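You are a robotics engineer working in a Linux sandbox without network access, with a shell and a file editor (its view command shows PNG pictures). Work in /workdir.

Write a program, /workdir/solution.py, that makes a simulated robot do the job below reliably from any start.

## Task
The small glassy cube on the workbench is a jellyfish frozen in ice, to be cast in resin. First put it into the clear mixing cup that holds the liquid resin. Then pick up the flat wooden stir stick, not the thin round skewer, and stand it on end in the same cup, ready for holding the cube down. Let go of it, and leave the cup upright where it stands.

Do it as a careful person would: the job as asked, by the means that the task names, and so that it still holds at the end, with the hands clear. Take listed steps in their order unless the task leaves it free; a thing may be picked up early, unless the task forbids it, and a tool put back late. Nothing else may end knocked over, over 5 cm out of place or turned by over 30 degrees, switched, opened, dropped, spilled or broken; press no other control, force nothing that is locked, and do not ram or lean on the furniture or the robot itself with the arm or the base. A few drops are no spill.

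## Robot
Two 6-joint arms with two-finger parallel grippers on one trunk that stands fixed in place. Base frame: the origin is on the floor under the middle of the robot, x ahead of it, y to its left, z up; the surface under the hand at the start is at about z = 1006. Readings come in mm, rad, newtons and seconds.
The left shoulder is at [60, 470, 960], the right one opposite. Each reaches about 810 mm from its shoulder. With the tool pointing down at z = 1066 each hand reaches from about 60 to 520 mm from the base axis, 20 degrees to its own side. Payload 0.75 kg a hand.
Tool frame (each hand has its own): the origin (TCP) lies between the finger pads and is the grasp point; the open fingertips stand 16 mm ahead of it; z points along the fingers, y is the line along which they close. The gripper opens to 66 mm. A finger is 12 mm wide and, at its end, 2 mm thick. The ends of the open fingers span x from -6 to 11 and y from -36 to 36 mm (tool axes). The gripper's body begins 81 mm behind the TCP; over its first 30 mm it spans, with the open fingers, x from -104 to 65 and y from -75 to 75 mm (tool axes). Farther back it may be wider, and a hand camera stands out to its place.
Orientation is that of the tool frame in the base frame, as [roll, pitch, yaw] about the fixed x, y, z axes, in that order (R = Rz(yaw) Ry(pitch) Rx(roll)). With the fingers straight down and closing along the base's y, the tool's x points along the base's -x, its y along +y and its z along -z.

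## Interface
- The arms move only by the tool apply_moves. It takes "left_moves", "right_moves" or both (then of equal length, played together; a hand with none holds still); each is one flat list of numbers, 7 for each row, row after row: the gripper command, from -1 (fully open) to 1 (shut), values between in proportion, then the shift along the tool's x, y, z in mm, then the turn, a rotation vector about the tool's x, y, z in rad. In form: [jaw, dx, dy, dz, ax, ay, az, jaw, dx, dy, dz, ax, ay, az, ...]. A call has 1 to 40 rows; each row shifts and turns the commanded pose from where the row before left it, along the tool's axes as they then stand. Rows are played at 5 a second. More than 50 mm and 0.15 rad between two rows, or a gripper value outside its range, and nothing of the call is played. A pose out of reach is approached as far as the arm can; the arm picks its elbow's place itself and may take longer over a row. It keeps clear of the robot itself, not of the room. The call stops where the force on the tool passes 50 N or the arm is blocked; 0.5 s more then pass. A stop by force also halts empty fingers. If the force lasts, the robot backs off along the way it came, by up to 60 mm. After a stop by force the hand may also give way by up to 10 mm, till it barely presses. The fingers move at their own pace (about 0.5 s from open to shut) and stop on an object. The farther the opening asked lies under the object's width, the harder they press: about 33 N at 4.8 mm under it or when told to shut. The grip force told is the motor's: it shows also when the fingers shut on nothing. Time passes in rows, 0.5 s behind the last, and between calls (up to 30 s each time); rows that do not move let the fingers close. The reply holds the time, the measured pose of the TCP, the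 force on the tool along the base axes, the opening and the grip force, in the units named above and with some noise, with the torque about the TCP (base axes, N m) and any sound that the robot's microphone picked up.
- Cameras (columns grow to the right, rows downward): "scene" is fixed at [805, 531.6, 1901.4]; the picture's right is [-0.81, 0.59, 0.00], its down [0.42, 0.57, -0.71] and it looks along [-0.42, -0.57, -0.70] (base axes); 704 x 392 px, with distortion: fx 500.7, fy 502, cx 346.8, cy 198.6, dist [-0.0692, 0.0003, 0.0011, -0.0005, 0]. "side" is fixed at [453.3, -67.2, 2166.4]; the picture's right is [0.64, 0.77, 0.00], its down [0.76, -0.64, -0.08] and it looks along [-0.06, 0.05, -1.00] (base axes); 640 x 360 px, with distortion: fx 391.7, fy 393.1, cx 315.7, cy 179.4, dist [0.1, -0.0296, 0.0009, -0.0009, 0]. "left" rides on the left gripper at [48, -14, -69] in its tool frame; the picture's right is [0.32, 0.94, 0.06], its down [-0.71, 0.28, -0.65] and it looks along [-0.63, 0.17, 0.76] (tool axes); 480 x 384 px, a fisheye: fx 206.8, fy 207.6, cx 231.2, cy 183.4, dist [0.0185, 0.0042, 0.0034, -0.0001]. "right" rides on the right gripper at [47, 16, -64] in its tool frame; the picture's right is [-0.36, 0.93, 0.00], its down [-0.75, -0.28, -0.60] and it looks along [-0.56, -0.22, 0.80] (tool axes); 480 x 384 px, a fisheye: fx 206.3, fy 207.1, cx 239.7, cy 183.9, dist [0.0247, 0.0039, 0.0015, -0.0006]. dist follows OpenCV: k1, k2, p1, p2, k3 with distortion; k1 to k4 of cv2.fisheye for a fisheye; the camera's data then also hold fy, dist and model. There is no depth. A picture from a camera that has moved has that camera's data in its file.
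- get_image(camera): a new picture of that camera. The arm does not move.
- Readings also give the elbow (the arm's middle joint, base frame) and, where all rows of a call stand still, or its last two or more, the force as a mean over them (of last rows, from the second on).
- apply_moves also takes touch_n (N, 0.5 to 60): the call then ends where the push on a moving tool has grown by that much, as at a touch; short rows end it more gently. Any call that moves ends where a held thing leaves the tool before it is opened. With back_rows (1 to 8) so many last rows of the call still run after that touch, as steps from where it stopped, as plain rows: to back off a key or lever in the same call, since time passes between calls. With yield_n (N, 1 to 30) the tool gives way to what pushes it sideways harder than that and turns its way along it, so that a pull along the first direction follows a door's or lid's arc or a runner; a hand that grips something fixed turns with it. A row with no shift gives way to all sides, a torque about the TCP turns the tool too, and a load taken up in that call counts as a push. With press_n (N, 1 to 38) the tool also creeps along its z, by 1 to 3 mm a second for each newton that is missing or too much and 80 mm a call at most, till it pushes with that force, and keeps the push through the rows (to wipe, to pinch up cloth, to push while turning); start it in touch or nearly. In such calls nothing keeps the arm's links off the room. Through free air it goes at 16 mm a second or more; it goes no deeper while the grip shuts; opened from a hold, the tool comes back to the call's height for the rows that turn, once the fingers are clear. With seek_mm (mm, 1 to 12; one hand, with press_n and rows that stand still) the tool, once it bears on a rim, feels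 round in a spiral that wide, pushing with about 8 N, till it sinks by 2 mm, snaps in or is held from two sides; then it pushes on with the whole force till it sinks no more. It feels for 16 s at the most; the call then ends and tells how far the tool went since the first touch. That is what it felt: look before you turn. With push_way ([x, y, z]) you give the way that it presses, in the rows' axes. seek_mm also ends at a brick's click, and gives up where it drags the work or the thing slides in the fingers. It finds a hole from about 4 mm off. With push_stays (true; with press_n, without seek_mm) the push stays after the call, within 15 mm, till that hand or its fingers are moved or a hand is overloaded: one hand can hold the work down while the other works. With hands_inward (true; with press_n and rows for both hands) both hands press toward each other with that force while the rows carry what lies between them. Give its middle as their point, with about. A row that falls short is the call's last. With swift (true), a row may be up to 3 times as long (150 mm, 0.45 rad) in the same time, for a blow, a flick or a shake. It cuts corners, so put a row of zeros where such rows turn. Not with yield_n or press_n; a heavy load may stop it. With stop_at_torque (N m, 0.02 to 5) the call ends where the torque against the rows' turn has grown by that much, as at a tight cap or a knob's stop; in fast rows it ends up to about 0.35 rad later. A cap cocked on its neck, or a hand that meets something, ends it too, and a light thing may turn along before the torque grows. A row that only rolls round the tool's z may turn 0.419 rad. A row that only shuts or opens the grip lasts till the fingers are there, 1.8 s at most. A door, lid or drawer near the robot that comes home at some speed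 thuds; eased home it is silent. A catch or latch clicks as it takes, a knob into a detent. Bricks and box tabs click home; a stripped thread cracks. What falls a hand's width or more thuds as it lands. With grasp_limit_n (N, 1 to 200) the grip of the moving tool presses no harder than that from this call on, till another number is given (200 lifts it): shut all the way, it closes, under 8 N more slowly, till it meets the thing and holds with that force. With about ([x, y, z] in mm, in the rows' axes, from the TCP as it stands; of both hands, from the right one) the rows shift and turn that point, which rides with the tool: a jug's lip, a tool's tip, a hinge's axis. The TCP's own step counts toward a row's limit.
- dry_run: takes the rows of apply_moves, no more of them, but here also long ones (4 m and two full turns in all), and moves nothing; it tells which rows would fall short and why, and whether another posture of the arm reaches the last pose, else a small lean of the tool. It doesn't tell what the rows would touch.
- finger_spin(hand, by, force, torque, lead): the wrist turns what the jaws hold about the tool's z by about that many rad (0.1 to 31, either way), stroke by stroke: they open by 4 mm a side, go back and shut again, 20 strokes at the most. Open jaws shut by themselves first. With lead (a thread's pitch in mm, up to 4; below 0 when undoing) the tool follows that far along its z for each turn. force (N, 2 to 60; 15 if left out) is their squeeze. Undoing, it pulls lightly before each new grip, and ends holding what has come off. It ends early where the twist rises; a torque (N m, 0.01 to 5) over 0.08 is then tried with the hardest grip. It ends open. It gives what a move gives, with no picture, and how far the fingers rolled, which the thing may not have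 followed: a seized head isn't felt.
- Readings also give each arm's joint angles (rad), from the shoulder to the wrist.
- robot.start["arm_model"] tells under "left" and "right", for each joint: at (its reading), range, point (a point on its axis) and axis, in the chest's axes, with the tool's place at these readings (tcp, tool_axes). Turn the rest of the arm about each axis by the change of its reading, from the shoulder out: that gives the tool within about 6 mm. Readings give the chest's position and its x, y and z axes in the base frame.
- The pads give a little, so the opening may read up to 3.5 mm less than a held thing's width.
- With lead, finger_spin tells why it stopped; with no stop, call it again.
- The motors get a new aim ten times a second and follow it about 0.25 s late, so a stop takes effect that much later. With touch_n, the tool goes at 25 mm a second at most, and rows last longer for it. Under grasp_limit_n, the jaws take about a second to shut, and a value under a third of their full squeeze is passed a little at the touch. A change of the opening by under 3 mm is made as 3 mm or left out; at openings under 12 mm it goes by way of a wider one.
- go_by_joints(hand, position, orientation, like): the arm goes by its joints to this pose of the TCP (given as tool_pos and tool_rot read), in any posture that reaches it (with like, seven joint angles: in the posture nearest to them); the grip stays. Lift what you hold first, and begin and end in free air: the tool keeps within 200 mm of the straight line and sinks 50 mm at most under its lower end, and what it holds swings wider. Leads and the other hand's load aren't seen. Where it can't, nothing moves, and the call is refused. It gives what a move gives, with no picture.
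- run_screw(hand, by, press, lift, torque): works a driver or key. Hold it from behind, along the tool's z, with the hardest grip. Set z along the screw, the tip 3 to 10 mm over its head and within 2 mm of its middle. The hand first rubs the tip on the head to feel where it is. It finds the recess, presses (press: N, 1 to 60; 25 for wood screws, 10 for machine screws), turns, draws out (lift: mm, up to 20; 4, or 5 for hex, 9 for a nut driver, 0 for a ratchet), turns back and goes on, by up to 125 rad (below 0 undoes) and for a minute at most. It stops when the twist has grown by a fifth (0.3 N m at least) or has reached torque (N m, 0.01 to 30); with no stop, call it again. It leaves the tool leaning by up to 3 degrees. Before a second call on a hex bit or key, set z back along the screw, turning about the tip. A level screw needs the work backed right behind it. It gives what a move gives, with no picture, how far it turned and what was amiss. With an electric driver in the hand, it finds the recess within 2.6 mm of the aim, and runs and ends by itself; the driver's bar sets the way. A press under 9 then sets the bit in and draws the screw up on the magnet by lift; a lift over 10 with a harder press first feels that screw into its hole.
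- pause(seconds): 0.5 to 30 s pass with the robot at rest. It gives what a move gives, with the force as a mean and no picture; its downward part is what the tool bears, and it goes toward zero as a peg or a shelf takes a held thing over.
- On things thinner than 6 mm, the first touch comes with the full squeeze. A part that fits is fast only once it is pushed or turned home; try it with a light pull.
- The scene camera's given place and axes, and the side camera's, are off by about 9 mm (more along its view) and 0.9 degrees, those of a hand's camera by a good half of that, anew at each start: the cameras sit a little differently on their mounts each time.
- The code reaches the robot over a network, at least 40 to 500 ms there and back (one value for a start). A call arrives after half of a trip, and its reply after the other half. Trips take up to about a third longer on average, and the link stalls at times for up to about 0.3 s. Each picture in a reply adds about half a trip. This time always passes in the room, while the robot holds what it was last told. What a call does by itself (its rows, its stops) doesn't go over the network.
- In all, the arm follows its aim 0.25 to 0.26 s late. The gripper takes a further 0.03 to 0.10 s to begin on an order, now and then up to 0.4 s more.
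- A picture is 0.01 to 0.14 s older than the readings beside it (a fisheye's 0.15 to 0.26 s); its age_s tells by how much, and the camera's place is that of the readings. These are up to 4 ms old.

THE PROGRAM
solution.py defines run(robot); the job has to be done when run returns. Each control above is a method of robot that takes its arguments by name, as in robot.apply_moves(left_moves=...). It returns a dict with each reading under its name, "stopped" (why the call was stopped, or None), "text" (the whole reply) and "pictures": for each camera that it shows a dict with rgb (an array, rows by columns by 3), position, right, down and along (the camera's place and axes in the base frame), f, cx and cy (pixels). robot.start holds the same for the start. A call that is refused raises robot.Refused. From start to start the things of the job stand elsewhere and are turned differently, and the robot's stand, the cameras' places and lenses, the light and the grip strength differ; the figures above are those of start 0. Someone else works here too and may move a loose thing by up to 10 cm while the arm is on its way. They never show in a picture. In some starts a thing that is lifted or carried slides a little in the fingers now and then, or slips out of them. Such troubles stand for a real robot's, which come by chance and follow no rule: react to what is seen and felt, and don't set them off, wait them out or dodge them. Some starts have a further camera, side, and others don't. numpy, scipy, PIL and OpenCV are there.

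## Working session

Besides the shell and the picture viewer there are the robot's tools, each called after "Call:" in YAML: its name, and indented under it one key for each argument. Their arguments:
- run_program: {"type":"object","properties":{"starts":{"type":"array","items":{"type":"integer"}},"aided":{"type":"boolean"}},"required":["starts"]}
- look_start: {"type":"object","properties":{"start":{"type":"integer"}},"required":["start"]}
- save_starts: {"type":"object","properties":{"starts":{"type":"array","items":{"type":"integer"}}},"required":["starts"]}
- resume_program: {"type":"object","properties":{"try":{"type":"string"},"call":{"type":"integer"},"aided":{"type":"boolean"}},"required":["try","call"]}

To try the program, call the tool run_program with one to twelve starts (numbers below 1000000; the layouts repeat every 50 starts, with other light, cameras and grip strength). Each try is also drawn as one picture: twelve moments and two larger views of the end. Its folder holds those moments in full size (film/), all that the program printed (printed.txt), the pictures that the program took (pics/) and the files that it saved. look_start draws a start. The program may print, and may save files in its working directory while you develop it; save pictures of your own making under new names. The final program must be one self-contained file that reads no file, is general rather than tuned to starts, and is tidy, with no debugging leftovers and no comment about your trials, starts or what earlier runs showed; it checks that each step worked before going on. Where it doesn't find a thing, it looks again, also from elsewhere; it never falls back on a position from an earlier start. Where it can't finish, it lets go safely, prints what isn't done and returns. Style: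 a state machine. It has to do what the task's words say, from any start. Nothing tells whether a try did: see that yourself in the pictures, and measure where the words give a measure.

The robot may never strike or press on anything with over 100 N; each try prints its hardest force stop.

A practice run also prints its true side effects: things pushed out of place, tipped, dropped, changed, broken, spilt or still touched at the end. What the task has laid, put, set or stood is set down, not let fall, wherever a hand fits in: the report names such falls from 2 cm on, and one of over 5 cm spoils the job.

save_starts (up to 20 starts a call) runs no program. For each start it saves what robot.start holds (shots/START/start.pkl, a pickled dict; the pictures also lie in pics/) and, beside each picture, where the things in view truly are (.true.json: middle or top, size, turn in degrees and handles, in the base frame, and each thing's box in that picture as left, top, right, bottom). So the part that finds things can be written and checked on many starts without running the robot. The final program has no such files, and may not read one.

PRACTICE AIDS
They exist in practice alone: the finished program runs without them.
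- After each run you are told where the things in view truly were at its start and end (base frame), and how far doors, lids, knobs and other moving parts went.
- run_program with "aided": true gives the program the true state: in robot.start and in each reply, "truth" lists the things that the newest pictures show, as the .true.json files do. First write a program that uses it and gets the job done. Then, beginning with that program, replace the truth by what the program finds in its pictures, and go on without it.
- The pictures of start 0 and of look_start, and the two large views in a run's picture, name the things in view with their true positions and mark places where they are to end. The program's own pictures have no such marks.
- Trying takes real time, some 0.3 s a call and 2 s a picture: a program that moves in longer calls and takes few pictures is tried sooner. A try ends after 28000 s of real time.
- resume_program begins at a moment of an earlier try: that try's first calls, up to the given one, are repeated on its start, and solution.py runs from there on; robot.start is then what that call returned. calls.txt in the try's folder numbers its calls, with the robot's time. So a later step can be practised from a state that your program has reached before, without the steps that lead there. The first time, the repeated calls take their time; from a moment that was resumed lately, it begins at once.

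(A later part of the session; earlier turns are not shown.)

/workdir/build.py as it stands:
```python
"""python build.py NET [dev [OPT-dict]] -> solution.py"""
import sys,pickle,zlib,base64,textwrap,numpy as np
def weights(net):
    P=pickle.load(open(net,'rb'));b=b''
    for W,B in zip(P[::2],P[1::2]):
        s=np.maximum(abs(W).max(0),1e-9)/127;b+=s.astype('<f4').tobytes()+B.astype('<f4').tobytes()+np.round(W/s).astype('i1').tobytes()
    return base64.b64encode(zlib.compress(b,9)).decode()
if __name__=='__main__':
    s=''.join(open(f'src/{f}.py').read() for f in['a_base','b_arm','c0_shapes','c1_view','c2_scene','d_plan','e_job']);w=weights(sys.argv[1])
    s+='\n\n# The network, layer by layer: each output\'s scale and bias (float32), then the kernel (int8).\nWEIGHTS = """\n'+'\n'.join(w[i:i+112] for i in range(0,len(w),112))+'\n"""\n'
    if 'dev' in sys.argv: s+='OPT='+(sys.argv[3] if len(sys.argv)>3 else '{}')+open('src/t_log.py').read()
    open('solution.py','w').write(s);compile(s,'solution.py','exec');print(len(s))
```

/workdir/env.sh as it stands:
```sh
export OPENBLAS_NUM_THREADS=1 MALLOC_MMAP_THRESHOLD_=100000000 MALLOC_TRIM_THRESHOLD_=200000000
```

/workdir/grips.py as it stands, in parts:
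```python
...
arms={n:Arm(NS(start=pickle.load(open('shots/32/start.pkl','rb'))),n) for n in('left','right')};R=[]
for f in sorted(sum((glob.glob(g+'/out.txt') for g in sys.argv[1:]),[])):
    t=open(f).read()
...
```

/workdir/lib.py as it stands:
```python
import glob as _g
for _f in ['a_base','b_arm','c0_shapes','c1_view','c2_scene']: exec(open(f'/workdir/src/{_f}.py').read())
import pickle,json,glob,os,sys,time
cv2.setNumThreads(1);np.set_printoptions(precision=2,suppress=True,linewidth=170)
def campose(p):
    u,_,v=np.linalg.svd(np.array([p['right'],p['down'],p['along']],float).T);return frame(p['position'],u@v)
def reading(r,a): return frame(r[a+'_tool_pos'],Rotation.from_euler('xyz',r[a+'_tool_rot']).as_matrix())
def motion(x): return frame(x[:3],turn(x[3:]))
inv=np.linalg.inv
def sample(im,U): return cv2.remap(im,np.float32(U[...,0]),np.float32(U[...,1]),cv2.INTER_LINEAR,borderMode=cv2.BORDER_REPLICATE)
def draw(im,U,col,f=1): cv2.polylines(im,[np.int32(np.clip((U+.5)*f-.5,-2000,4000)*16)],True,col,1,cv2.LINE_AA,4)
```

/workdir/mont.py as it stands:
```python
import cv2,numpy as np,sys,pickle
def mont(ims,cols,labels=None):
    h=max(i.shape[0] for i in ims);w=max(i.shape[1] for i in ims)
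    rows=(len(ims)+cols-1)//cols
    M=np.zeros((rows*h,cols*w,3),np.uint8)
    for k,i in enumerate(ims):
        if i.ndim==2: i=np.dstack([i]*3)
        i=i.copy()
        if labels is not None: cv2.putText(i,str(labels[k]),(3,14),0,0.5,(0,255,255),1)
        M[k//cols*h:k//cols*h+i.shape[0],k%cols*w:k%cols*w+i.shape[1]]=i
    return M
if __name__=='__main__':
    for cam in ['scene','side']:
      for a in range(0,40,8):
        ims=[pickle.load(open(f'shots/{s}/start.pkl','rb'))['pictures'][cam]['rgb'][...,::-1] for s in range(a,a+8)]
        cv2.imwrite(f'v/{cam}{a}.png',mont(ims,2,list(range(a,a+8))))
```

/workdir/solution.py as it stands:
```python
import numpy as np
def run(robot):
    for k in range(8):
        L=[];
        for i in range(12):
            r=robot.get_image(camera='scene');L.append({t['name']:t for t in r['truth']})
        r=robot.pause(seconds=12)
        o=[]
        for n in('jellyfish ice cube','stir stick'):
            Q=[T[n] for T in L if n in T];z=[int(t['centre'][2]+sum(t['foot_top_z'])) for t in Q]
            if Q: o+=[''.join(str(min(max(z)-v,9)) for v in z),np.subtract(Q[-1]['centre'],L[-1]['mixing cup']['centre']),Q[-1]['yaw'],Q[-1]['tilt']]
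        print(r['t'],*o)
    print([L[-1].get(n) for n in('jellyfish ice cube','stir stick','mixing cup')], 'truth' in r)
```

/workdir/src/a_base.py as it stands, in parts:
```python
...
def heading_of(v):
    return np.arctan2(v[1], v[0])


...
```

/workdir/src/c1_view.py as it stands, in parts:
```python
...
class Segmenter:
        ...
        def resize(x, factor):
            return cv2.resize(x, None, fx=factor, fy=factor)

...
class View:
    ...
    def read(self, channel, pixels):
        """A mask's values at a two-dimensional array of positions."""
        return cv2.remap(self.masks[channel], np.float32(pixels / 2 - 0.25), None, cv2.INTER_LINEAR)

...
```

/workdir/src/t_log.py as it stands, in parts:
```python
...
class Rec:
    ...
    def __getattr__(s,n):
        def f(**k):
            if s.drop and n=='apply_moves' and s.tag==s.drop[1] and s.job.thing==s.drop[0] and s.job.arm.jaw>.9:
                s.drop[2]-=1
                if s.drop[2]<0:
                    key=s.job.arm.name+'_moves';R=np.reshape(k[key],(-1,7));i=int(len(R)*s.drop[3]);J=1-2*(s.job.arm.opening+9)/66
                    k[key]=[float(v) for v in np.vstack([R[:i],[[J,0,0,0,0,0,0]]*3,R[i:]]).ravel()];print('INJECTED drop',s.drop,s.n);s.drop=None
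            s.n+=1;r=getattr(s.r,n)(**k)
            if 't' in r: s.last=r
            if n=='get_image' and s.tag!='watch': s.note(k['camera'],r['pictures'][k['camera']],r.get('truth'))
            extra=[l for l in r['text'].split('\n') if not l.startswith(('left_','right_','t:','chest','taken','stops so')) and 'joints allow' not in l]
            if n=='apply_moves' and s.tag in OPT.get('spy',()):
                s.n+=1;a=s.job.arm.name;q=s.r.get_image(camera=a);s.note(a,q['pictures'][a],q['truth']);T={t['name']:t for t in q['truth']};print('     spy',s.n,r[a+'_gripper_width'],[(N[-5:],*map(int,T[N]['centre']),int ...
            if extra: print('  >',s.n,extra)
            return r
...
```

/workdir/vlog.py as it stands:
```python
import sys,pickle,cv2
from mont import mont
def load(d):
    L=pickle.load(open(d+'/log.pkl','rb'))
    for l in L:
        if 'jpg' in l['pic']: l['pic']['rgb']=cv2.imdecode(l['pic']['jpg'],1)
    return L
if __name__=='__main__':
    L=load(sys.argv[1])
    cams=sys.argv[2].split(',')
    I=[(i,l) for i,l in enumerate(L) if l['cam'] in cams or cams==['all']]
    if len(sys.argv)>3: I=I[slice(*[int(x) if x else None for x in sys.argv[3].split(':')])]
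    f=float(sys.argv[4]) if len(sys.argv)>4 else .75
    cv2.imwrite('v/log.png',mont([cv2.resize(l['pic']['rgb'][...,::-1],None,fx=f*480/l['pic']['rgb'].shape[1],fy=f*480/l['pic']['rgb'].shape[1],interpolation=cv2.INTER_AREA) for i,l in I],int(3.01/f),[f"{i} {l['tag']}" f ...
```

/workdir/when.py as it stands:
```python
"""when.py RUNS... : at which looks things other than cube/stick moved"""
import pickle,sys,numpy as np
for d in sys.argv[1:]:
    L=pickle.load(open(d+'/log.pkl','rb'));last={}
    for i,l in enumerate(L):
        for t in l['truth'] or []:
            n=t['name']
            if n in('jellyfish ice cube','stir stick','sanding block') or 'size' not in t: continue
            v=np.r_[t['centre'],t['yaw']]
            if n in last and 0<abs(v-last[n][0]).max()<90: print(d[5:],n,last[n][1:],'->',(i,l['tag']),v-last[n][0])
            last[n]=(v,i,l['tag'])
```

```bash
cd /workdir && . ./env.sh; python when.py runs/046_* | cut -c1-120; python phantom.py 'runs/046*' 2>&1 | head -1; sed -n '/^VERIFY/,/^CARRY/p' runs/046_start1133/out.txt | cut -c1-200 | tail -14; cat > seq.py <<'E'
"""seq.py GLOB: state sequences (X = a whole pick and place)"""
import glob,re,sys
for f in sorted(glob.glob(sys.argv[1]+'/out.txt')):
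    s=' '.join(w[:3] for w in re.findall(r'^([A-Z_]{4,}) \d+ t',open(f).read(),re.M)).replace('SUR WIT ','').replace('CHO APP GRI LIF CAR INS RET','X').replace(' TID','')
    if s!='X VER X WAT CHO WIT': print(f,s)
E
python seq.py 'runs/046*'; python - <<'E'
from lib import *
from vlog import load
from mont import mont
L=load('runs/046_start1133');I=[i for i,l in enumerate(L) if l['tag']=='grip'][-4:]
print([(i,L[i]['cam']) for i in I])
cv2.imwrite('v/a.png',mont([cv2.resize(L[i]['pic']['rgb'][...,::-1],None,fx=1.4,fy=1.4) for i in I if L[i]['cam'] in('scene','right')],2))
E
```

```text
046_start1133 stick tin (55, 'grip') -> (56, 'lift') [-10.   5.   0.  -1.]
046_start1133 bamboo skewer (55, 'grip') -> (56, 'lift') [ 1. -1.  0.  0.]
046_start2000 mixing cup (35, 'carry') -> (36, 'verify') [-1.  0.  0.  0.]
046_start2003 stick tin (55, 'grip') -> (56, 'lift') [-2.  0.  0.  0.]
046_start2004 bamboo skewer (55, 'grip') -> (56, 'lift') [ 1. -1.  0.  0.]
046_start2007 mixing cup (35, 'carry') -> (36, 'verify') [0. 0. 0. 1.]
046_start2012 mixing cup (35, 'carry') -> (36, 'verify') [1. 0. 0. 1.]
0
    grasp ('right', 21, 'tilt', 30, array([ 293.1, -293.6,  899.4]), 'changed', 1.3, 'tip', array([-37. ,  -1.5, -70.3]), 'skew', 0.2)
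    look 99 51 cup:+9983[-0.6 -4.  -0.1] stick:+8819[-2.6 -1.6  1.5] tin:M+4848[-1.8 -2.6  0.3]
    grasp ('right', 20, 'tilt', 30, array([ 293.5, -293.5,  899.3]), 'changed', 0.6, 'tip', array([-14.2,   1.2, -22.8]), 'skew', 0.0)
GRIP 99 t 109.2 cpu 15.7
    touched [-0.9  0.3 -0.4] 4.1
    look 114 55 cup:+9993[-0.6 -4.  -0.3] stick:+8819[-2.8 -1.8  1.2] tin:M+5846[-2.2 -2.6  0.1]
    grasp ('right', 20, 'tilt', 30, array([ 293.4, -293.9,  899. ]), 'changed', 0.7, 'tip', array([-0.2,  1.2, -0. ]), 'skew', -0.2)
    shut 21.6 1.9
LIFT 119 t 135.6 cpu 16.7
    sidestep [ 4.7 -1.8  0. ] [ 0.   0.  -4.6] gap -3.6 6.2
    sidestep [ 4.5 -2.2  0. ] [-0.   0.  -4.6] gap 7.0 16.4
    look 133 59 cup:+8987[-0.5 -4.2 -0.2] stick:+7849[-3.5 -2.4 -1.5] held[-59.5  -0.5  52.3] pitch -29 tin:MM+6849[-2.6 -2.2  0. ]
    delivery (14, [66, 66, 66, 66, 66, 66], 'off', 569)
CARRY 133 t 148.2 cpu 17.8
[(52, 'scene'), (53, 'side'), (54, 'left'), (55, 'right')]
```

View /workdir/v/a.png

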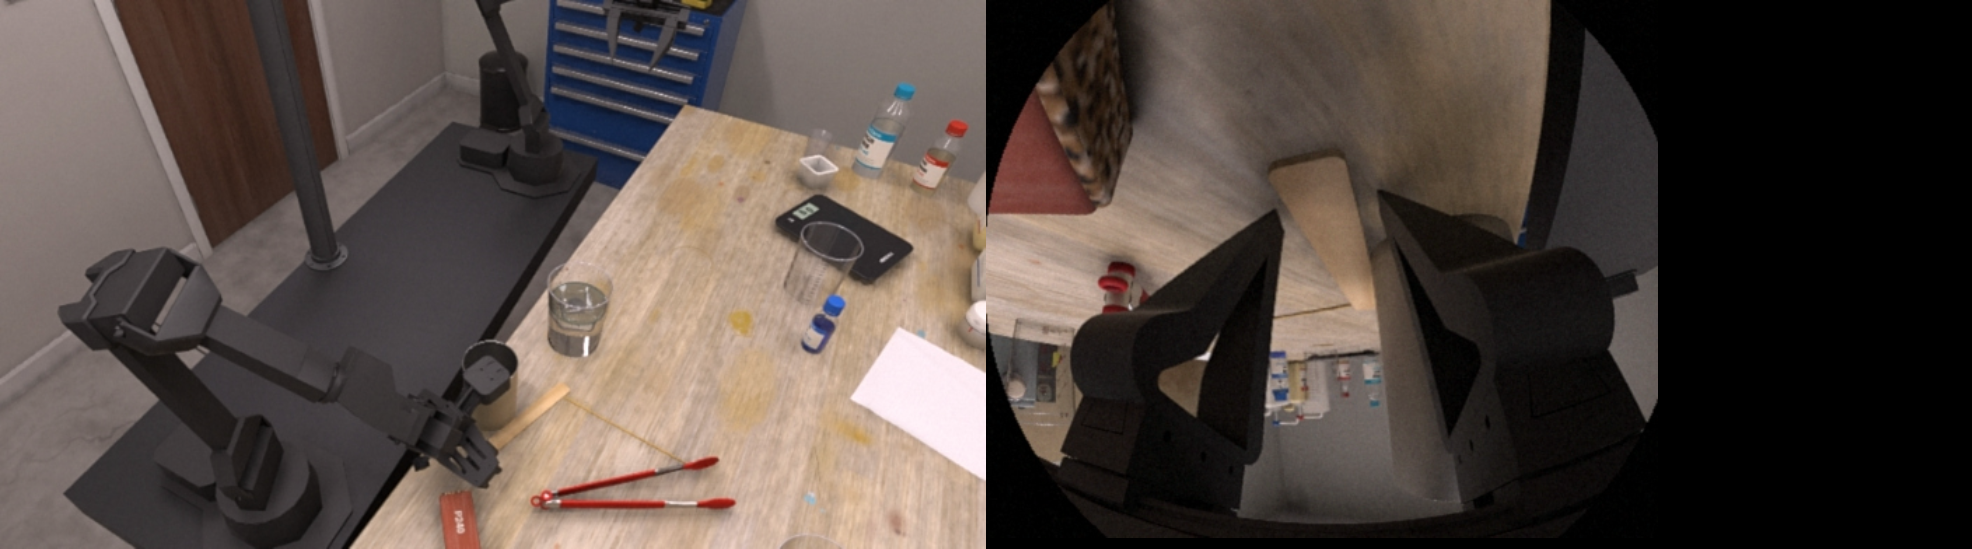

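```bash
cd /workdir && . ./env.sh && python when.py runs/02[4-9]_* runs/03[0-9]_* runs/04*_* 2>/dev/null | grep "'grip') -> " | python -c "
import sys,re,numpy as np,collections
D=collections.defaultdict(list)
for l in sys.stdin:
    v=np.array(l[l.rindex('[')+1:l.rindex(']')].split(),float);D[l.split(' (')[0].split(' ',1)[1]].append((round(np.hypot(*v[:2])),int(abs(v[3])),l.split()[0]))
for k,v in D.items(): print(k,len(v),sorted(v)[::-1][:10])
"; ls -d runs/02[4-9]_* runs/03[0-9]_* runs/04*_* | wc -l
```

```text
stick tin 4 [(4, 1, '024_start202'), (3, 0, '024_start232'), (3, 0, '024_start230'), (1, 0, '024_start238')]
165
```

Call:
run_program:
  starts: [2013,2014,2015,2016,2017,2018,2019,2020,2021,2022,2024,2025]
  aided: true

```text
start 2013: the program ran to its end; ended at 688 s after 662 calls; force stops 0; side effects: none; picture: runs/047_start2013/film.png
truly, at the start (base frame, mm): jellyfish ice cube middle [388.0, 229.0, 898.0], turned -148.0 degrees; mixing cup middle [623.0, 85.0, 945.0], turned -43.0 degrees; stir stick middle [500.0, -130.0, 880.0], turned -93.0 degrees; sanding block middle [537.0, -430.0, 891.0], turned -97.0 degrees; stick tin middle [440.0, -146.0, 936.0], turned -62.0 degrees; sanding block middle [615.0, -303.0, 891.0], turned -123.0 degrees
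truly, at the end (base frame, mm): mixing cup middle [623.0, 85.0, 945.0], turned -43.0 degrees; stir stick middle [601.0, 64.0, 980.0], turned -177.0 degrees; stick tin middle [440.0, -146.0, 936.0], turned -62.0 degrees; sanding block middle [537.0, -430.0, 891.0], turned -97.0 degrees; blue dye bottle cap middle [645.0, 328.0, 970.0], turned -105.0 degrees
truly, parts that move: kitchen scale tare button slides from 0 (shut) to 2 (open) mm: -0 at the start, -0 to -0 on the way, -0 at the end
Done: put the cube into the cup
Done: stand the stir stick in the cup

start 2014: the program ran to its end; ended at 278 s after 190 calls; force stops 0; side effects: none; picture: runs/047_start2014/film.png
truly, at the start (base frame, mm): jellyfish ice cube middle [358.0, 274.0, 931.0], turned 176.0 degrees; mixing cup middle [641.0, 74.0, 976.0], turned -113.0 degrees; stir stick middle [547.0, -93.0, 913.0], turned -99.0 degrees; sanding block middle [651.0, -427.0, 924.0], turned -133.0 degrees; sanding block middle [575.0, -227.0, 924.0], turned -33.0 degrees; kitchen scale tare button middle [678.0, 428.0, 931.0], slid to -0.0 (shut 0.0, open 2.0)
truly, at the end (base frame, mm): jellyfish ice cube middle [652.0, 78.0, 987.0], turned 161.0 degrees; mixing cup middle [641.0, 74.0, 976.0], turned -113.0 degrees; stir stick middle [609.0, 59.0, 1015.0], turned -155.0 degrees; stick tin middle [482.0, -94.0, 968.0], turned -129.0 degrees; sanding block middle [575.0, -227.0, 924.0], turned -33.0 degrees
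truly, parts that move: kitchen scale tare button slides from 0 (shut) to 2 (open) mm: -0 at the start, -0 to -0 on the way, -0 at the end
Done: put the cube into the cup
Done: stand the stir stick in the cup

start 2015: the program ran to its end; ended at 257 s after 195 calls; force stops 0; side effects: none; picture: runs/047_start2015/film.png
truly, at the start (base frame, mm): jellyfish ice cube middle [432.0, 138.0, 834.0], turned 144.0 degrees; mixing cup middle [368.0, -76.0, 877.0], turned -87.0 degrees; stir stick middle [372.0, -267.0, 818.0], turned -110.0 degrees; stick tin middle [320.0, -247.0, 869.0], turned -88.0 degrees; sanding block middle [424.0, -395.0, 828.0], turned -140.0 degrees; tongs middle [531.0, -269.0, 831.0], turned 13.0 degrees; bamboo skewer middle [515.0, -184.0, 817.0], turned -6.0 degrees; blue dye bottle cap middle [604.0, 114.0, 908.0], turned -106.0 degrees; blue dye bottle middle [604.0, 114.0, 864.0], turned -106.0 degrees
truly, at the end (base frame, mm): jellyfish ice cube middle [379.0, -68.0, 893.0], turned 131.0 degrees; mixing cup middle [368.0, -76.0, 877.0], turned -87.0 degrees; stir stick middle [343.0, -90.0, 911.0], turned -112.0 degrees; stick tin middle [320.0, -247.0, 869.0], turned -88.0 degrees; sanding block middle [424.0, -395.0, 828.0], turned -140.0 degrees; kitchen scale tare button middle [520.0, 418.0, 834.0], slid to -0.0 (shut 0.0, open 2.0); sanding block middle [417.0, -565.0, 828.0], turned -87.0 degrees; tongs middle [531.0, -269.0, 831.0], turned 13.0 degrees; bamboo skewer middle [515.0, -184.0, 817.0], turned -6.0 degrees; hard felt polishing block middle [552.0, -495.0, 829.0], turned -105.0 degrees
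truly, parts that move: kitchen scale tare button slides from 0 (shut) to 2 (open) mm: -0 at the start, -0 to -0 on the way, -0 at the end
Done: put the cube into the cup
Done: stand the stir stick in the cup

start 2016: the program ran to its end; ended at 266 s after 182 calls; force stops 0; side effects: none; picture: runs/047_start2016/film.png
truly, at the start (base frame, mm): jellyfish ice cube middle [434.0, 33.0, 984.0], turned 130.0 degrees; mixing cup middle [586.0, 53.0, 1030.0], turned 57.0 degrees; stir stick middle [548.0, -199.0, 966.0], turned -101.0 degrees; sanding block middle [552.0, -423.0, 978.0], turned -34.0 degrees; sanding block middle [553.0, -536.0, 978.0], turned -71.0 degrees; stick tin middle [487.0, -203.0, 1022.0], turned -109.0 degrees; hard felt polishing block middle [680.0, -438.0, 981.0], turned -100.0 degrees; kitchen scale tare button middle [679.0, 384.0, 984.0], slid to -0.0 (shut 0.0, open 2.0)
truly, at the end (base frame, mm): jellyfish ice cube middle [597.0, 61.0, 1040.0], turned 133.0 degrees; mixing cup middle [586.0, 53.0, 1030.0], turned 57.0 degrees; stir stick middle [562.0, 32.0, 1067.0], turned -134.0 degrees; stick tin middle [487.0, -203.0, 1022.0], turned -109.0 degrees; sanding block middle [552.0, -423.0, 978.0], turned -34.0 degrees
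truly, parts that move: kitchen scale tare button slides from 0 (shut) to 2 (open) mm: -0 at the start, -0 to -0 on the way, -0 at the end
Done: put the cube into the cup
Done: stand the stir stick in the cup

start 2017: the program ran to its end; ended at 214 s after 157 calls; force stops 0; side effects: none; picture: runs/047_start2017/film.png
truly, at the start (base frame, mm): jellyfish ice cube middle [482.0, 95.0, 851.0], turned -168.0 degrees; mixing cup middle [672.0, -71.0, 892.0], turned -62.0 degrees; stir stick middle [439.0, -208.0, 834.0], turned -82.0 degrees; stick tin middle [515.0, -249.0, 885.0], turned -80.0 degrees; blue dye bottle cap middle [563.0, 147.0, 916.0], turned -51.0 degrees; blue dye bottle middle [563.0, 147.0, 877.0], turned -51.0 degrees
truly, at the end (base frame, mm): jellyfish ice cube middle [680.0, -60.0, 910.0], turned -130.0 degrees; mixing cup middle [672.0, -70.0, 892.0], turned -62.0 degrees; stir stick middle [655.0, -92.0, 927.0], turned 88.0 degrees; stick tin middle [515.0, -249.0, 885.0], turned -80.0 degrees; kitchen scale tare button middle [553.0, 386.0, 851.0], slid to -0.0 (shut 0.0, open 2.0); blue dye bottle cap middle [563.0, 147.0, 916.0], turned -51.0 degrees; sanding block middle [585.0, -369.0, 845.0], turned -98.0 degrees
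truly, parts that move: kitchen scale tare button slides from 0 (shut) to 2 (open) mm: -0 at the start, -0 to -0 on the way, -0 at the end; dial turns from 0 (shut) to 355 (open) degrees: 0 at the start, 0 to 0 on the way, 0 at the end; curing box start button slides from 0 (shut) to 1 (open) mm: -0 at the start, -0 to -0 on the way, -0 at the end; curing box drawer slides from 0 (shut) to 118 (open) mm: 0 at the start, 0 to 0 on the way, 0 at the end
Done: put the cube into the cup
Done: stand the stir stick in the cup

start 2018: the program ran to its end; ended at 280 s after 206 calls; force stops 0; side effects: none; picture: runs/047_start2018/film.png
truly, at the start (base frame, mm): jellyfish ice cube middle [351.0, 265.0, 824.0], turned -26.0 degrees; mixing cup middle [587.0, 108.0, 865.0], turned 25.0 degrees; stir stick middle [521.0, -86.0, 807.0], turned -87.0 degrees; stick tin middle [465.0, -90.0, 857.0], turned -68.0 degrees; blue dye bottle cap middle [566.0, 226.0, 893.0], turned -42.0 degrees; blue dye bottle middle [566.0, 226.0, 851.0], turned -42.0 degrees; spare mixing cup middle [619.0, 323.0, 862.0], turned -110.0 degrees
truly, at the end (base frame, mm): jellyfish ice cube middle [596.0, 110.0, 883.0], turned -77.0 degrees; mixing cup middle [587.0, 108.0, 865.0], turned 25.0 degrees; stir stick middle [562.0, 100.0, 898.0], turned -125.0 degrees; blue dye bottle cap middle [566.0, 226.0, 893.0], turned -42.0 degrees; sanding block middle [570.0, -338.0, 817.0], turned -53.0 degrees; stick tin middle [465.0, -90.0, 857.0], turned -68.0 degrees; blue dye bottle middle [566.0, 226.0, 851.0], turned -42.0 degrees; kitchen scale tare button middle [562.0, 443.0, 824.0], slid to -0.0 (shut 0.0, open 2.0); spare mixing cup middle [619.0,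 323.0, 862.0], turned -110.0 degrees
truly, parts that move: kitchen scale tare button slides from 0 (shut) to 2 (open) mm: -0 at the start, -0 to -0 on the way, -0 at the end; dial turns from 0 (shut) to 355 (open) degrees: 0 at the start, 0 to 0 on the way, 0 at the end
Done: put the cube into the cup
Done: stand the stir stick in the cup

start 2019: the program ran to its end; ended at 257 s after 203 calls; force stops 0; side effects: none; picture: runs/047_start2019/film.png
truly, at the start (base frame, mm): jellyfish ice cube middle [454.0, 130.0, 929.0], turned 53.0 degrees; mixing cup middle [590.0, 34.0, 971.0], turned -17.0 degrees; stir stick middle [613.0, -164.0, 913.0], turned -98.0 degrees; measuring beaker middle [491.0, 746.0, 945.0], turned -67.0 degrees; ice cube mould middle [560.0, 677.0, 938.0], turned -21.0 degrees; distilled water bottle cap middle [577.0, 775.0, 1105.0], turned -57.0 degrees; spare mixing cup middle [643.0, 328.0, 975.0], turned -103.0 degrees; sanding block middle [643.0, -416.0, 924.0], turned -136.0 degrees; kitchen scale tare button middle [650.0, 447.0, 929.0], slid to -0.0 (shut 0.0, open 2.0); vent valve middle [643.0, -718.0, 1069.0], turned to 0.0 degrees (shut 0.0, open 90.0); kitchen scale middle [661.0, 544.0, 919.0], turned -39.0 degrees; sanding block middle [632.0, -303.0, 924.0], turned -98.0 degrees; distilled water bottle middle [577.0, 775.0, 1010.0], turned -57.0 degrees; stick tin middle [565.0, -171.0, 963.0], turned -105.0 degrees
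truly, at the end (base frame, mm): jellyfish ice cube middle [603.0, 36.0, 988.0], turned 14.0 degrees; mixing cup middle [590.0, 34.0, 971.0], turned -17.0 degrees; stir stick middle [564.0, 27.0, 1004.0], turned -127.0 degrees; stick tin middle [563.0, -170.0, 963.0], turned -105.0 degrees
truly, parts that move: kitchen scale tare button slides from 0 (shut) to 2 (open) mm: -0 at the start, -0 to -0 on the way, -0 at the end; vent valve turns from 0 (shut) to 90 (open) degrees: 0 at the start, 0 to 0 on the way, 0 at the end; curing box drawer slides from 0 (shut) to 119 (open) mm: 0 at the start, 0 to 0 on the way, 0 at the end; curing box start button slides from 0 (shut) to 2 (open) mm: -0 at the start, -0 to -0 on the way, -0 at the end; vacuum chamber lid turns from 0 (shut) to 105 (open) degrees: -0 at the start, -0 to -0 on the way, -0 at the end
Done: put the cube into the cup
Done: stand the stir stick in the cup

start 2020: the program ran to its end; ended at 220 s after 168 calls; force stops 0; side effects: none; picture: runs/047_start2020/film.png
truly, at the start (base frame, mm): jellyfish ice cube middle [306.0, 9.0, 905.0], turned -165.0 degrees; mixing cup middle [445.0, -34.0, 947.0], turned -72.0 degrees; stir stick middle [442.0, -203.0, 889.0], turned -89.0 degrees; stick tin middle [382.0, -206.0, 939.0], turned -91.0 degrees; kitchen scale tare button middle [534.0, 401.0, 905.0], slid to -0.0 (shut 0.0, open 2.0); sanding block middle [477.0, -361.0, 900.0], turned -77.0 degrees; bamboo skewer middle [564.0, -138.0, 889.0], turned 29.0 degrees; kitchen scale middle [618.0, 449.0, 896.0], turned -93.0 degrees; ice cube mould middle [618.0, 611.0, 914.0], turned -111.0 degrees
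truly, at the end (base frame, mm): jellyfish ice cube middle [454.0, -24.0, 964.0], turned 138.0 degrees; mixing cup middle [445.0, -34.0, 947.0], turned -72.0 degrees; stir stick middle [430.0, -56.0, 979.0], turned -162.0 degrees; stick tin middle [382.0, -206.0, 939.0], turned -91.0 degrees; sanding block middle [477.0, -361.0, 900.0], turned -77.0 degrees; sanding block middle [460.0, -511.0, 900.0], turned -63.0 degrees; kitchen scale tare button middle [534.0, 401.0, 905.0], slid to -0.0 (shut 0.0, open 2.0)
truly, parts that move: kitchen scale tare button slides from 0 (shut) to 2 (open) mm: -0 at the start, -0 to -0 on the way, -0 at the end
Done: put the cube into the cup
Done: stand the stir stick in the cup

start 2021: the program ran to its end; ended at 299 s after 193 calls; force stops 0; side effects: none; picture: runs/047_start2021/film.png
truly, at the start (base frame, mm): jellyfish ice cube middle [507.0, 171.0, 924.0], turned 67.0 degrees; mixing cup middle [613.0, 19.0, 970.0], turned 70.0 degrees; stir stick middle [605.0, -231.0, 906.0], turned -107.0 degrees; stick tin middle [548.0, -242.0, 961.0], turned -32.0 degrees; sanding block middle [626.0, -428.0, 917.0], turned -49.0 degrees; kitchen scale tare button middle [663.0, 455.0, 924.0], slid to -0.0 (shut 0.0, open 2.0); sanding block middle [657.0, -550.0, 917.0], turned -105.0 degrees
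truly, at the end (base frame, mm): jellyfish ice cube middle [627.0, 22.0, 980.0], turned 20.0 degrees; mixing cup middle [613.0, 19.0, 970.0], turned 70.0 degrees; stir stick middle [581.0, 14.0, 1008.0], turned -129.0 degrees; stick tin middle [547.0, -242.0, 961.0], turned -32.0 degrees
truly, parts that move: kitchen scale tare button slides from 0 (shut) to 2 (open) mm: -0 at the start, -0 to -0 on the way, -0 at the end; curing box drawer slides from 0 (shut) to 130 (open) mm: 0 at the start, 0 to 0 on the way, 0 at the end; curing box start button slides from 0 (shut) to 2 (open) mm: -0 at the start, -0 to -0 on the way, -0 at the end; vacuum chamber lid turns from 0 (shut) to 105 (open) degrees: -0 at the start, -0 to -0 on the way, -0 at the end
Done: put the cube into the cup
Done: stand the stir stick in the cup

start 2022: the program ran to its end; ended at 197 s after 178 calls; force stops 0; side effects: none; picture: runs/047_start2022/film.png
truly, at the start (base frame, mm): jellyfish ice cube middle [488.0, 272.0, 924.0], turned -139.0 degrees; mixing cup middle [692.0, 178.0, 970.0], turned 33.0 degrees; stir stick middle [485.0, 48.0, 907.0], turned -6.0 degrees; sanding block middle [613.0, -330.0, 918.0], turned -102.0 degrees
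truly, at the end (base frame, mm): jellyfish ice cube middle [701.0, 171.0, 981.0], turned -127.0 degrees; mixing cup middle [692.0, 178.0, 970.0], turned 33.0 degrees; stir stick middle [668.0, 197.0, 1005.0], turned -32.0 degrees
truly, parts that move: kitchen scale tare button slides from 0 (shut) to 2 (open) mm: -0 at the start, -0 to -0 on the way, -0 at the end
Done: put the cube into the cup
Done: stand the stir stick in the cup

start 2024: the program ran to its end; ended at 241 s after 203 calls; force stops 0; side effects: none; picture: runs/047_start2024/film.png
truly, at the start (base frame, mm): jellyfish ice cube middle [401.0, 171.0, 935.0], turned -114.0 degrees; mixing cup middle [395.0, -97.0, 981.0], turned -99.0 degrees; stir stick middle [403.0, -273.0, 917.0], turned -94.0 degrees; sanding block middle [421.0, -423.0, 928.0], turned -111.0 degrees; stick tin middle [342.0, -292.0, 973.0], turned -110.0 degrees; sanding block middle [450.0, -598.0, 928.0], turned -125.0 degrees; hard felt polishing block middle [531.0, -490.0, 930.0], turned -129.0 degrees; kitchen scale tare button middle [536.0, 392.0, 935.0], slid to -0.0 (shut 0.0, open 2.0); tongs middle [560.0, -367.0, 930.0], turned -49.0 degrees; kitchen scale middle [622.0, 455.0, 924.0], turned -86.0 degrees; ice cube mould middle [588.0, 670.0, 940.0], turned -18.0 degrees; bamboo skewer middle [541.0, -186.0, 917.0], turned 12.0 degrees
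truly, at the end (base frame, mm): jellyfish ice cube middle [410.0, -95.0, 990.0], turned -171.0 degrees; mixing cup middle [395.0, -97.0, 981.0], turned -99.0 degrees; stir stick middle [364.0, -105.0, 1020.0], turned -125.0 degrees; stick tin middle [342.0, -292.0, 973.0], turned -110.0 degrees; sanding block middle [421.0, -423.0, 928.0], turned -111.0 degrees; kitchen scale tare button middle [536.0, 392.0, 935.0], slid to -0.0 (shut 0.0, open 2.0); tongs middle [560.0, -367.0, 930.0], turned -49.0 degrees; hard felt polishing block middle [531.0, -490.0, 930.0], turned -129.0 degrees; sanding block middle [450.0, -598.0, 928.0], turned -125.0 degrees; bamboo skewer middle [541.0, -186.0, 917.0], turned 12.0 degrees
truly, parts that move: kitchen scale tare button slides from 0 (shut) to 2 (open) mm: -0 at the start, -0 to -0 on the way, -0 at the end
Done: put the cube into the cup
Done: stand the stir stick in the cup

start 2025: the program ran to its end; ended at 208 s after 197 calls; force stops 0; side effects: none; picture: runs/047_start2025/film.png
truly, at the start (base frame, mm): jellyfish ice cube middle [342.0, 50.0, 826.0], turned 21.0 degrees; mixing cup middle [541.0, -33.0, 868.0], turned 178.0 degrees; stir stick middle [438.0, -207.0, 810.0], turned -98.0 degrees; stick tin middle [386.0, -208.0, 860.0], turned -93.0 degrees; blue dye bottle cap middle [563.0, 147.0, 893.0], turned -104.0 degrees; sanding block middle [437.0, -387.0, 820.0], turned -108.0 degrees; blue dye bottle middle [563.0, 147.0, 853.0], turned -104.0 degrees; tongs middle [572.0, -215.0, 822.0], turned -60.0 degrees; bamboo skewer middle [562.0, -138.0, 809.0], turned 12.0 degrees
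truly, at the end (base frame, mm): jellyfish ice cube middle [552.0, -33.0, 885.0], turned 15.0 degrees; mixing cup middle [540.0, -33.0, 868.0], turned 178.0 degrees; stir stick middle [512.0, -37.0, 904.0], turned -133.0 degrees; stick tin middle [383.0, -208.0, 860.0], turned -93.0 degrees; sanding block middle [437.0, -387.0, 820.0], turned -108.0 degrees; sanding block middle [472.0, -506.0, 820.0], turned -100.0 degrees; blue dye bottle cap middle [563.0, 147.0, 893.0], turned -104.0 degrees; hard felt polishing block middle [555.0, -481.0, 821.0], turned -65.0 degrees; kitchen scale tare button middle [593.0, 368.0, 826.0], slid to -0.0 (shut 0.0, open 2.0)
truly, parts that move: kitchen scale tare button slides from 0 (shut) to 2 (open) mm: -0 at the start, -0 to -0 on the way, -0 at the end; vacuum chamber lid turns from 0 (shut) to 105 (open) degrees: -0 at the start, -0 to -0 on the way, -0 at the end; curing box drawer slides from 0 (shut) to 118 (open) mm: 0 at the start, 0 to 0 on the way, 0 at the end; curing box start button slides from 0 (shut) to 1 (open) mm: -0 at the start, -0 to -0 on the way, -0 at the end
Done: put the cube into the cup
Done: stand the stir stick in the cup
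```

```bash
cd /workdir && . ./env.sh; python seq.py 'runs/047*'; python when.py runs/047_* | cut -c1-120; cat > /tmp/t4.py <<'E'
from lib import *
import re
R=[]
for f in sorted(glob.glob('runs/0[234]*/out.txt')):
    t=open(f).read();m=re.findall(r'^WATCH \d+ t ([\d.]+).*\n(.*)VERIFY \d+ t ([\d.]+)',t,re.M)
    if not m or 'INJECTED drop' in t: continue
    a,body,b=m[-1];L=pickle.load(open(f.replace('out.txt','log.pkl'),'rb'));cur={};first=None
    for l in L:
        for q in l['truth'] or []: cur[q['name']]=q
        if l['tag']=='carry' and 'jellyfish ice cube' in cur: first=cur['jellyfish ice cube']
    if not cur: continue
    c,u,s=(cur[n] for n in('jellyfish ice cube','mixing cup','stir stick'));d=np.subtract(s['centre'],u['centre']);h=np.degrees(heading_of(d));v=[float(x.split('/')[0]) for x in body.split()]
    R.append((round(float(b)-float(a)),f[5:-8],'cupw',u['size'][0],'cube',c['size'][0],'relyaw',round((c['yaw']-h+45)%90-45),'was',round((first['yaw']-h+45)%90-45),'ctilt',c['tilt'],'cz',round((c['centre'][2]-u['foot_top_z'][0])/u['size'][2],2),'dz',c['centre'][2]-first['centre'][2],'cr',round(np.hypot(*np.subtract(c['centre'],u['centre'])[:2])),'stilt',s['tilt'],'foot',s['foot_top_z'][0]-u['foot_top_z'][0],'big',sum(x>7 for x in v[1:])))
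R.sort(reverse=True)
for r in R[:26]+R[-14:]: print(*r)
print(len(R),np.percentile([r[0] for r in R],[25,50,75,90]))
E
python - < /tmp/t4.py
```

```text
047_start2017 mixing cup (27, 'carry') -> (28, 'verify') [0. 1. 0. 0.]
047_start2019 stick tin (55, 'grip') -> (56, 'lift') [-2.  1.  0.  0.]
047_start2021 stick tin (55, 'grip') -> (56, 'lift') [-1.  0.  0.  0.]
047_start2025 mixing cup (35, 'carry') -> (36, 'verify') [-1.  0.  0.  0.]
047_start2025 stick tin (55, 'grip') -> (56, 'lift') [-3.  0.  0.  0.]
484 047_start2013 cupw 101.0 cube 48.0 relyaw 4 was 11 ctilt 177 cz 0.56 dz 1.0 cr 14 stilt 112 foot 4.0 big 137
484 040_start682 cupw 101.0 cube 48.0 relyaw -25 was 0 ctilt 177 cz 0.57 dz 1.0 cr 14 stilt 113 foot 8.0 big 85
483 045_start1031 cupw 101.0 cube 48.0 relyaw -5 was 42 ctilt 178 cz 0.57 dz 1.0 cr 14 stilt 113 foot 9.0 big 19
483 039_start634 cupw 101.0 cube 48.0 relyaw -3 was 14 ctilt 177 cz 0.57 dz 1.0 cr 14 stilt 113 foot 6.0 big 2
483 038_start532 cupw 101.0 cube 48.0 relyaw 4 was -6 ctilt 178 cz 0.57 dz 1.0 cr 14 stilt 113 foot 8.0 big 40
482 046_start2001 cupw 90.0 cube 43.0 relyaw -4 was -42 ctilt 20 cz 0.64 dz 0.0 cr 8 stilt 116 foot 6.0 big 132
482 038_start534 cupw 101.0 cube 48.0 relyaw -3 was 15 ctilt 178 cz 0.57 dz 1.0 cr 14 stilt 113 foot 7.0 big 68
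482 037_start430 cupw 101.0 cube 48.0 relyaw -3 was -3 ctilt 177 cz 0.57 dz 1.0 cr 15 stilt 113 foot 5.0 big 33
287 028_start212 cupw 90.0 cube 43.0 relyaw -1 was 20 ctilt 3 cz 0.65 dz 1.0 cr 13 stilt 116 foot 6.0 big 77
209 046_start2002 cupw 90.0 cube 43.0 relyaw 1 was 6 ctilt 16 cz 0.65 dz 2.0 cr 9 stilt 116 foot 6.0 big 30
114 041_start634 cupw 101.0 cube 48.0 relyaw 8 was 4 ctilt 178 cz 0.57 dz 1.0 cr 14 stilt 113 foot 7.0 big 9
96 028_start210 cupw 101.0 cube 48.0 relyaw 6 was 19 ctilt 3 cz 0.57 dz 1.0 cr 15 stilt 113 foot 8.0 big 0
88 029_start220 cupw 91.0 cube 43.0 relyaw -4 was 38 ctilt 3 cz 0.65 dz 1.0 cr 13 stilt 116 foot 8.0 big 10
78 029_start226 cupw 93.0 cube 44.0 relyaw -1 was 0 ctilt 3 cz 0.63 dz 1.0 cr 14 stilt 115 foot 7.0 big 6
65 029_start221 cupw 100.0 cube 48.0 relyaw 9 was -45 ctilt 6 cz 0.58 dz 2.0 cr 13 stilt 112 foot 7.0 big 1
61 036_start430 cupw 101.0 cube 48.0 relyaw -3 was -19 ctilt 177 cz 0.57 dz 1.0 cr 14 stilt 112 foot 8.0 big 0
60 047_start2018 cupw 90.0 cube 43.0 relyaw -5 was 37 ctilt 17 cz 0.65 dz 2.0 cr 9 stilt 116 foot 6.0 big 0
55 027_start206 cupw 101.0 cube 48.0 relyaw -1 was 22 ctilt 178 cz 0.57 dz 2.0 cr 13 stilt 113 foot 5.0 big 7
52 038_start530 cupw 101.0 cube 48.0 relyaw 1 was -17 ctilt 3 cz 0.58 dz 2.0 cr 15 stilt 113 foot 7.0 big 3
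51 046_start2000 cupw 101.0 cube 48.0 relyaw -8 was 35 ctilt 115 cz 0.55 dz -2.0 cr 9 stilt 115 foot 7.0 big 0
44 029_start219 cupw 92.0 cube 44.0 relyaw 3 was 37 ctilt 8 cz 0.64 dz 2.0 cr 13 stilt 115 foot 7.0 big 0
40 029_start218 cupw 90.0 cube 43.0 relyaw 0 was 42 ctilt 17 cz 0.65 dz 2.0 cr 9 stilt 116 foot 6.0 big 6
39 036_start434 cupw 101.0 cube 48.0 relyaw -8 was 5 ctilt 177 cz 0.57 dz 1.0 cr 13 stilt 111 foot 6.0 big 0
38 047_start2024 cupw 101.0 cube 48.0 relyaw -5 was 39 ctilt 3 cz 0.57 dz 1.0 cr 15 stilt 113 foot 9.0 big 0
38 047_start2019 cupw 92.0 cube 44.0 relyaw -1 was 33 ctilt 7 cz 0.64 dz 2.0 cr 13 stilt 115 foot 6.0 big 3
37 029_start229 cupw 92.0 cube 44.0 relyaw -5 was -8 ctilt 6 cz 0.64 dz 1.0 cr 13 stilt 115 foot 7.0 big 3
17 038_start582 cupw 101.0 cube 48.0 relyaw -2 was -5 ctilt 3 cz 0.57 dz 1.0 cr 14 stilt 112 foot 5.0 big 0
17 036_start432 cupw 101.0 cube 48.0 relyaw 2 was 15 ctilt 3 cz 0.57 dz 2.0 cr 13 stilt 112 foot 5.0 big 0
17 029_start227 cupw 92.0 cube 44.0 relyaw -1 was 12 ctilt 4 cz 0.64 dz 1.0 cr 14 stilt 115 foot 4.0 big 0
17 029_start224 cupw 101.0 cube 48.0 relyaw 12 was 44 ctilt 175 cz 0.57 dz 2.0 cr 14 stilt 112 foot 7.0 big 0
17 029_start222 cupw 99.0 cube 47.0 relyaw 10 was 28 ctilt 4 cz 0.58 dz 2.0 cr 11 stilt 112 foot 6.0 big 0
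17 029_start216 cupw 101.0 cube 48.0 relyaw 5 was 10 ctilt 177 cz 0.57 dz 1.0 cr 14 stilt 112 foot 5.0 big 0
17 028_start204 cupw 101.0 cube 48.0 relyaw 4 was 3 ctilt 177 cz 0.57 dz 2.0 cr 14 stilt 112 foot 5.0 big 0
17 027_start205 cupw 92.0 cube 44.0 relyaw 4 was 20 ctilt 19 cz 0.64 dz 2.0 cr 9 stilt 115 foot 4.0 big 0
16 045_start732 cupw 101.0 cube 48.0 relyaw -5 was -26 ctilt 179 cz 0.57 dz 1.0 cr 14 stilt 113 foot 7.0 big 0
16 044_start632 cupw 101.0 cube 48.0 relyaw -3 was -9 ctilt 177 cz 0.57 dz 2.0 cr 14 stilt 112 foot 4.0 big 0
16 041_start632 cupw 101.0 cube 48.0 relyaw -3 was -7 ctilt 4 cz 0.57 dz 1.0 cr 13 stilt 112 foot 4.0 big 0
16 040_start632 cupw 101.0 cube 48.0 relyaw -2 was -26 ctilt 177 cz 0.57 dz 2.0 cr 14 stilt 112 foot 5.0 big 0
16 038_start580 cupw 101.0 cube 48.0 relyaw 5 was -5 ctilt 104 cz 0.55 dz -2.0 cr 12 stilt 110 foot 6.0 big 0
16 027_start204 cupw 101.0 cube 48.0 relyaw -2 was -22 ctilt 177 cz 0.57 dz 2.0 cr 14 stilt 112 foot 5.0 big 0
114 [18.  18.  24.  93.6]
```

```bash
cd /workdir && ls runs | tail -2 && tail -c 300 solution.py && grep -n "^OPT=" solution.py && grep -n "def vacate\|def tidy\|def pushes\|SPECK" src/*.py
```

```text
047_start2024
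047_start2025
]['tilt'])
    except Exception: print('CRASH',traceback.format_exc())
    finally:
        pickle.dump(LOG,open('log.pkl','wb'));sys.stdout.close();sys.stdout=out
        print(''.join(l for l in open('out.txt') if any(k in l for k in('failed','INJECTED','CRASH','one:','Error','nowhere'))),end='')
3959:OPT=dict(noside=.3)
src/c2_scene.py:70:    SPECK = 8   # cells; a patch no larger than this is noise
src/c2_scene.py:78:    def vacate(self, middle, radius):
src/c2_scene.py:92:            taken = np.uint8((patches > 0) & (np.bincount(patches.flat)[patches] > self.SPECK))
src/d_plan.py:336:    def pushes(self, way):
src/e_job.py:341:    def tidy(self):
```

```bash
cd /workdir && . ./env.sh && python build.py nets/r3.pkl && awk '/^WEIGHTS/{exit} length>110{print FILENAME": "FNR": "length}' solution.py; (python -m pyflakes solution.py 2>&1 | head); python - <<'E'
import ast,re,collections
s=open('solution.py').read();code=s[:s.index('WEIGHTS = """')]
T=ast.parse(s);names=set()
for n in ast.walk(T):
    if isinstance(n,(ast.FunctionDef,ast.ClassDef)): names.add(n.name)
    if isinstance(n,ast.Name) and isinstance(n.ctx,ast.Store): names.add(n.id)
    if isinstance(n,ast.Attribute) and isinstance(n.ctx,ast.Store): names.add(n.attr)
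    if isinstance(n,ast.alias): names.add(n.asname or n.name)
print('used once:',[n for n in names if len(re.findall(r'\b'+n+r'\b',s))<2])
print(code.count('\n'),'lines;',re.findall(r'truth|open\(|pickle|OPT\b|debug|trial|layout',code))
E
```

```text
336348
python3.13: No module named pyflakes
used once: ['search', '__setitem__', 'retreat', 'approach', 'insert', 'recover', 'verify', 'tidy', 'survey', '__getitem__', 'watch', 'set_down', 'carry']
1748 lines; []
```

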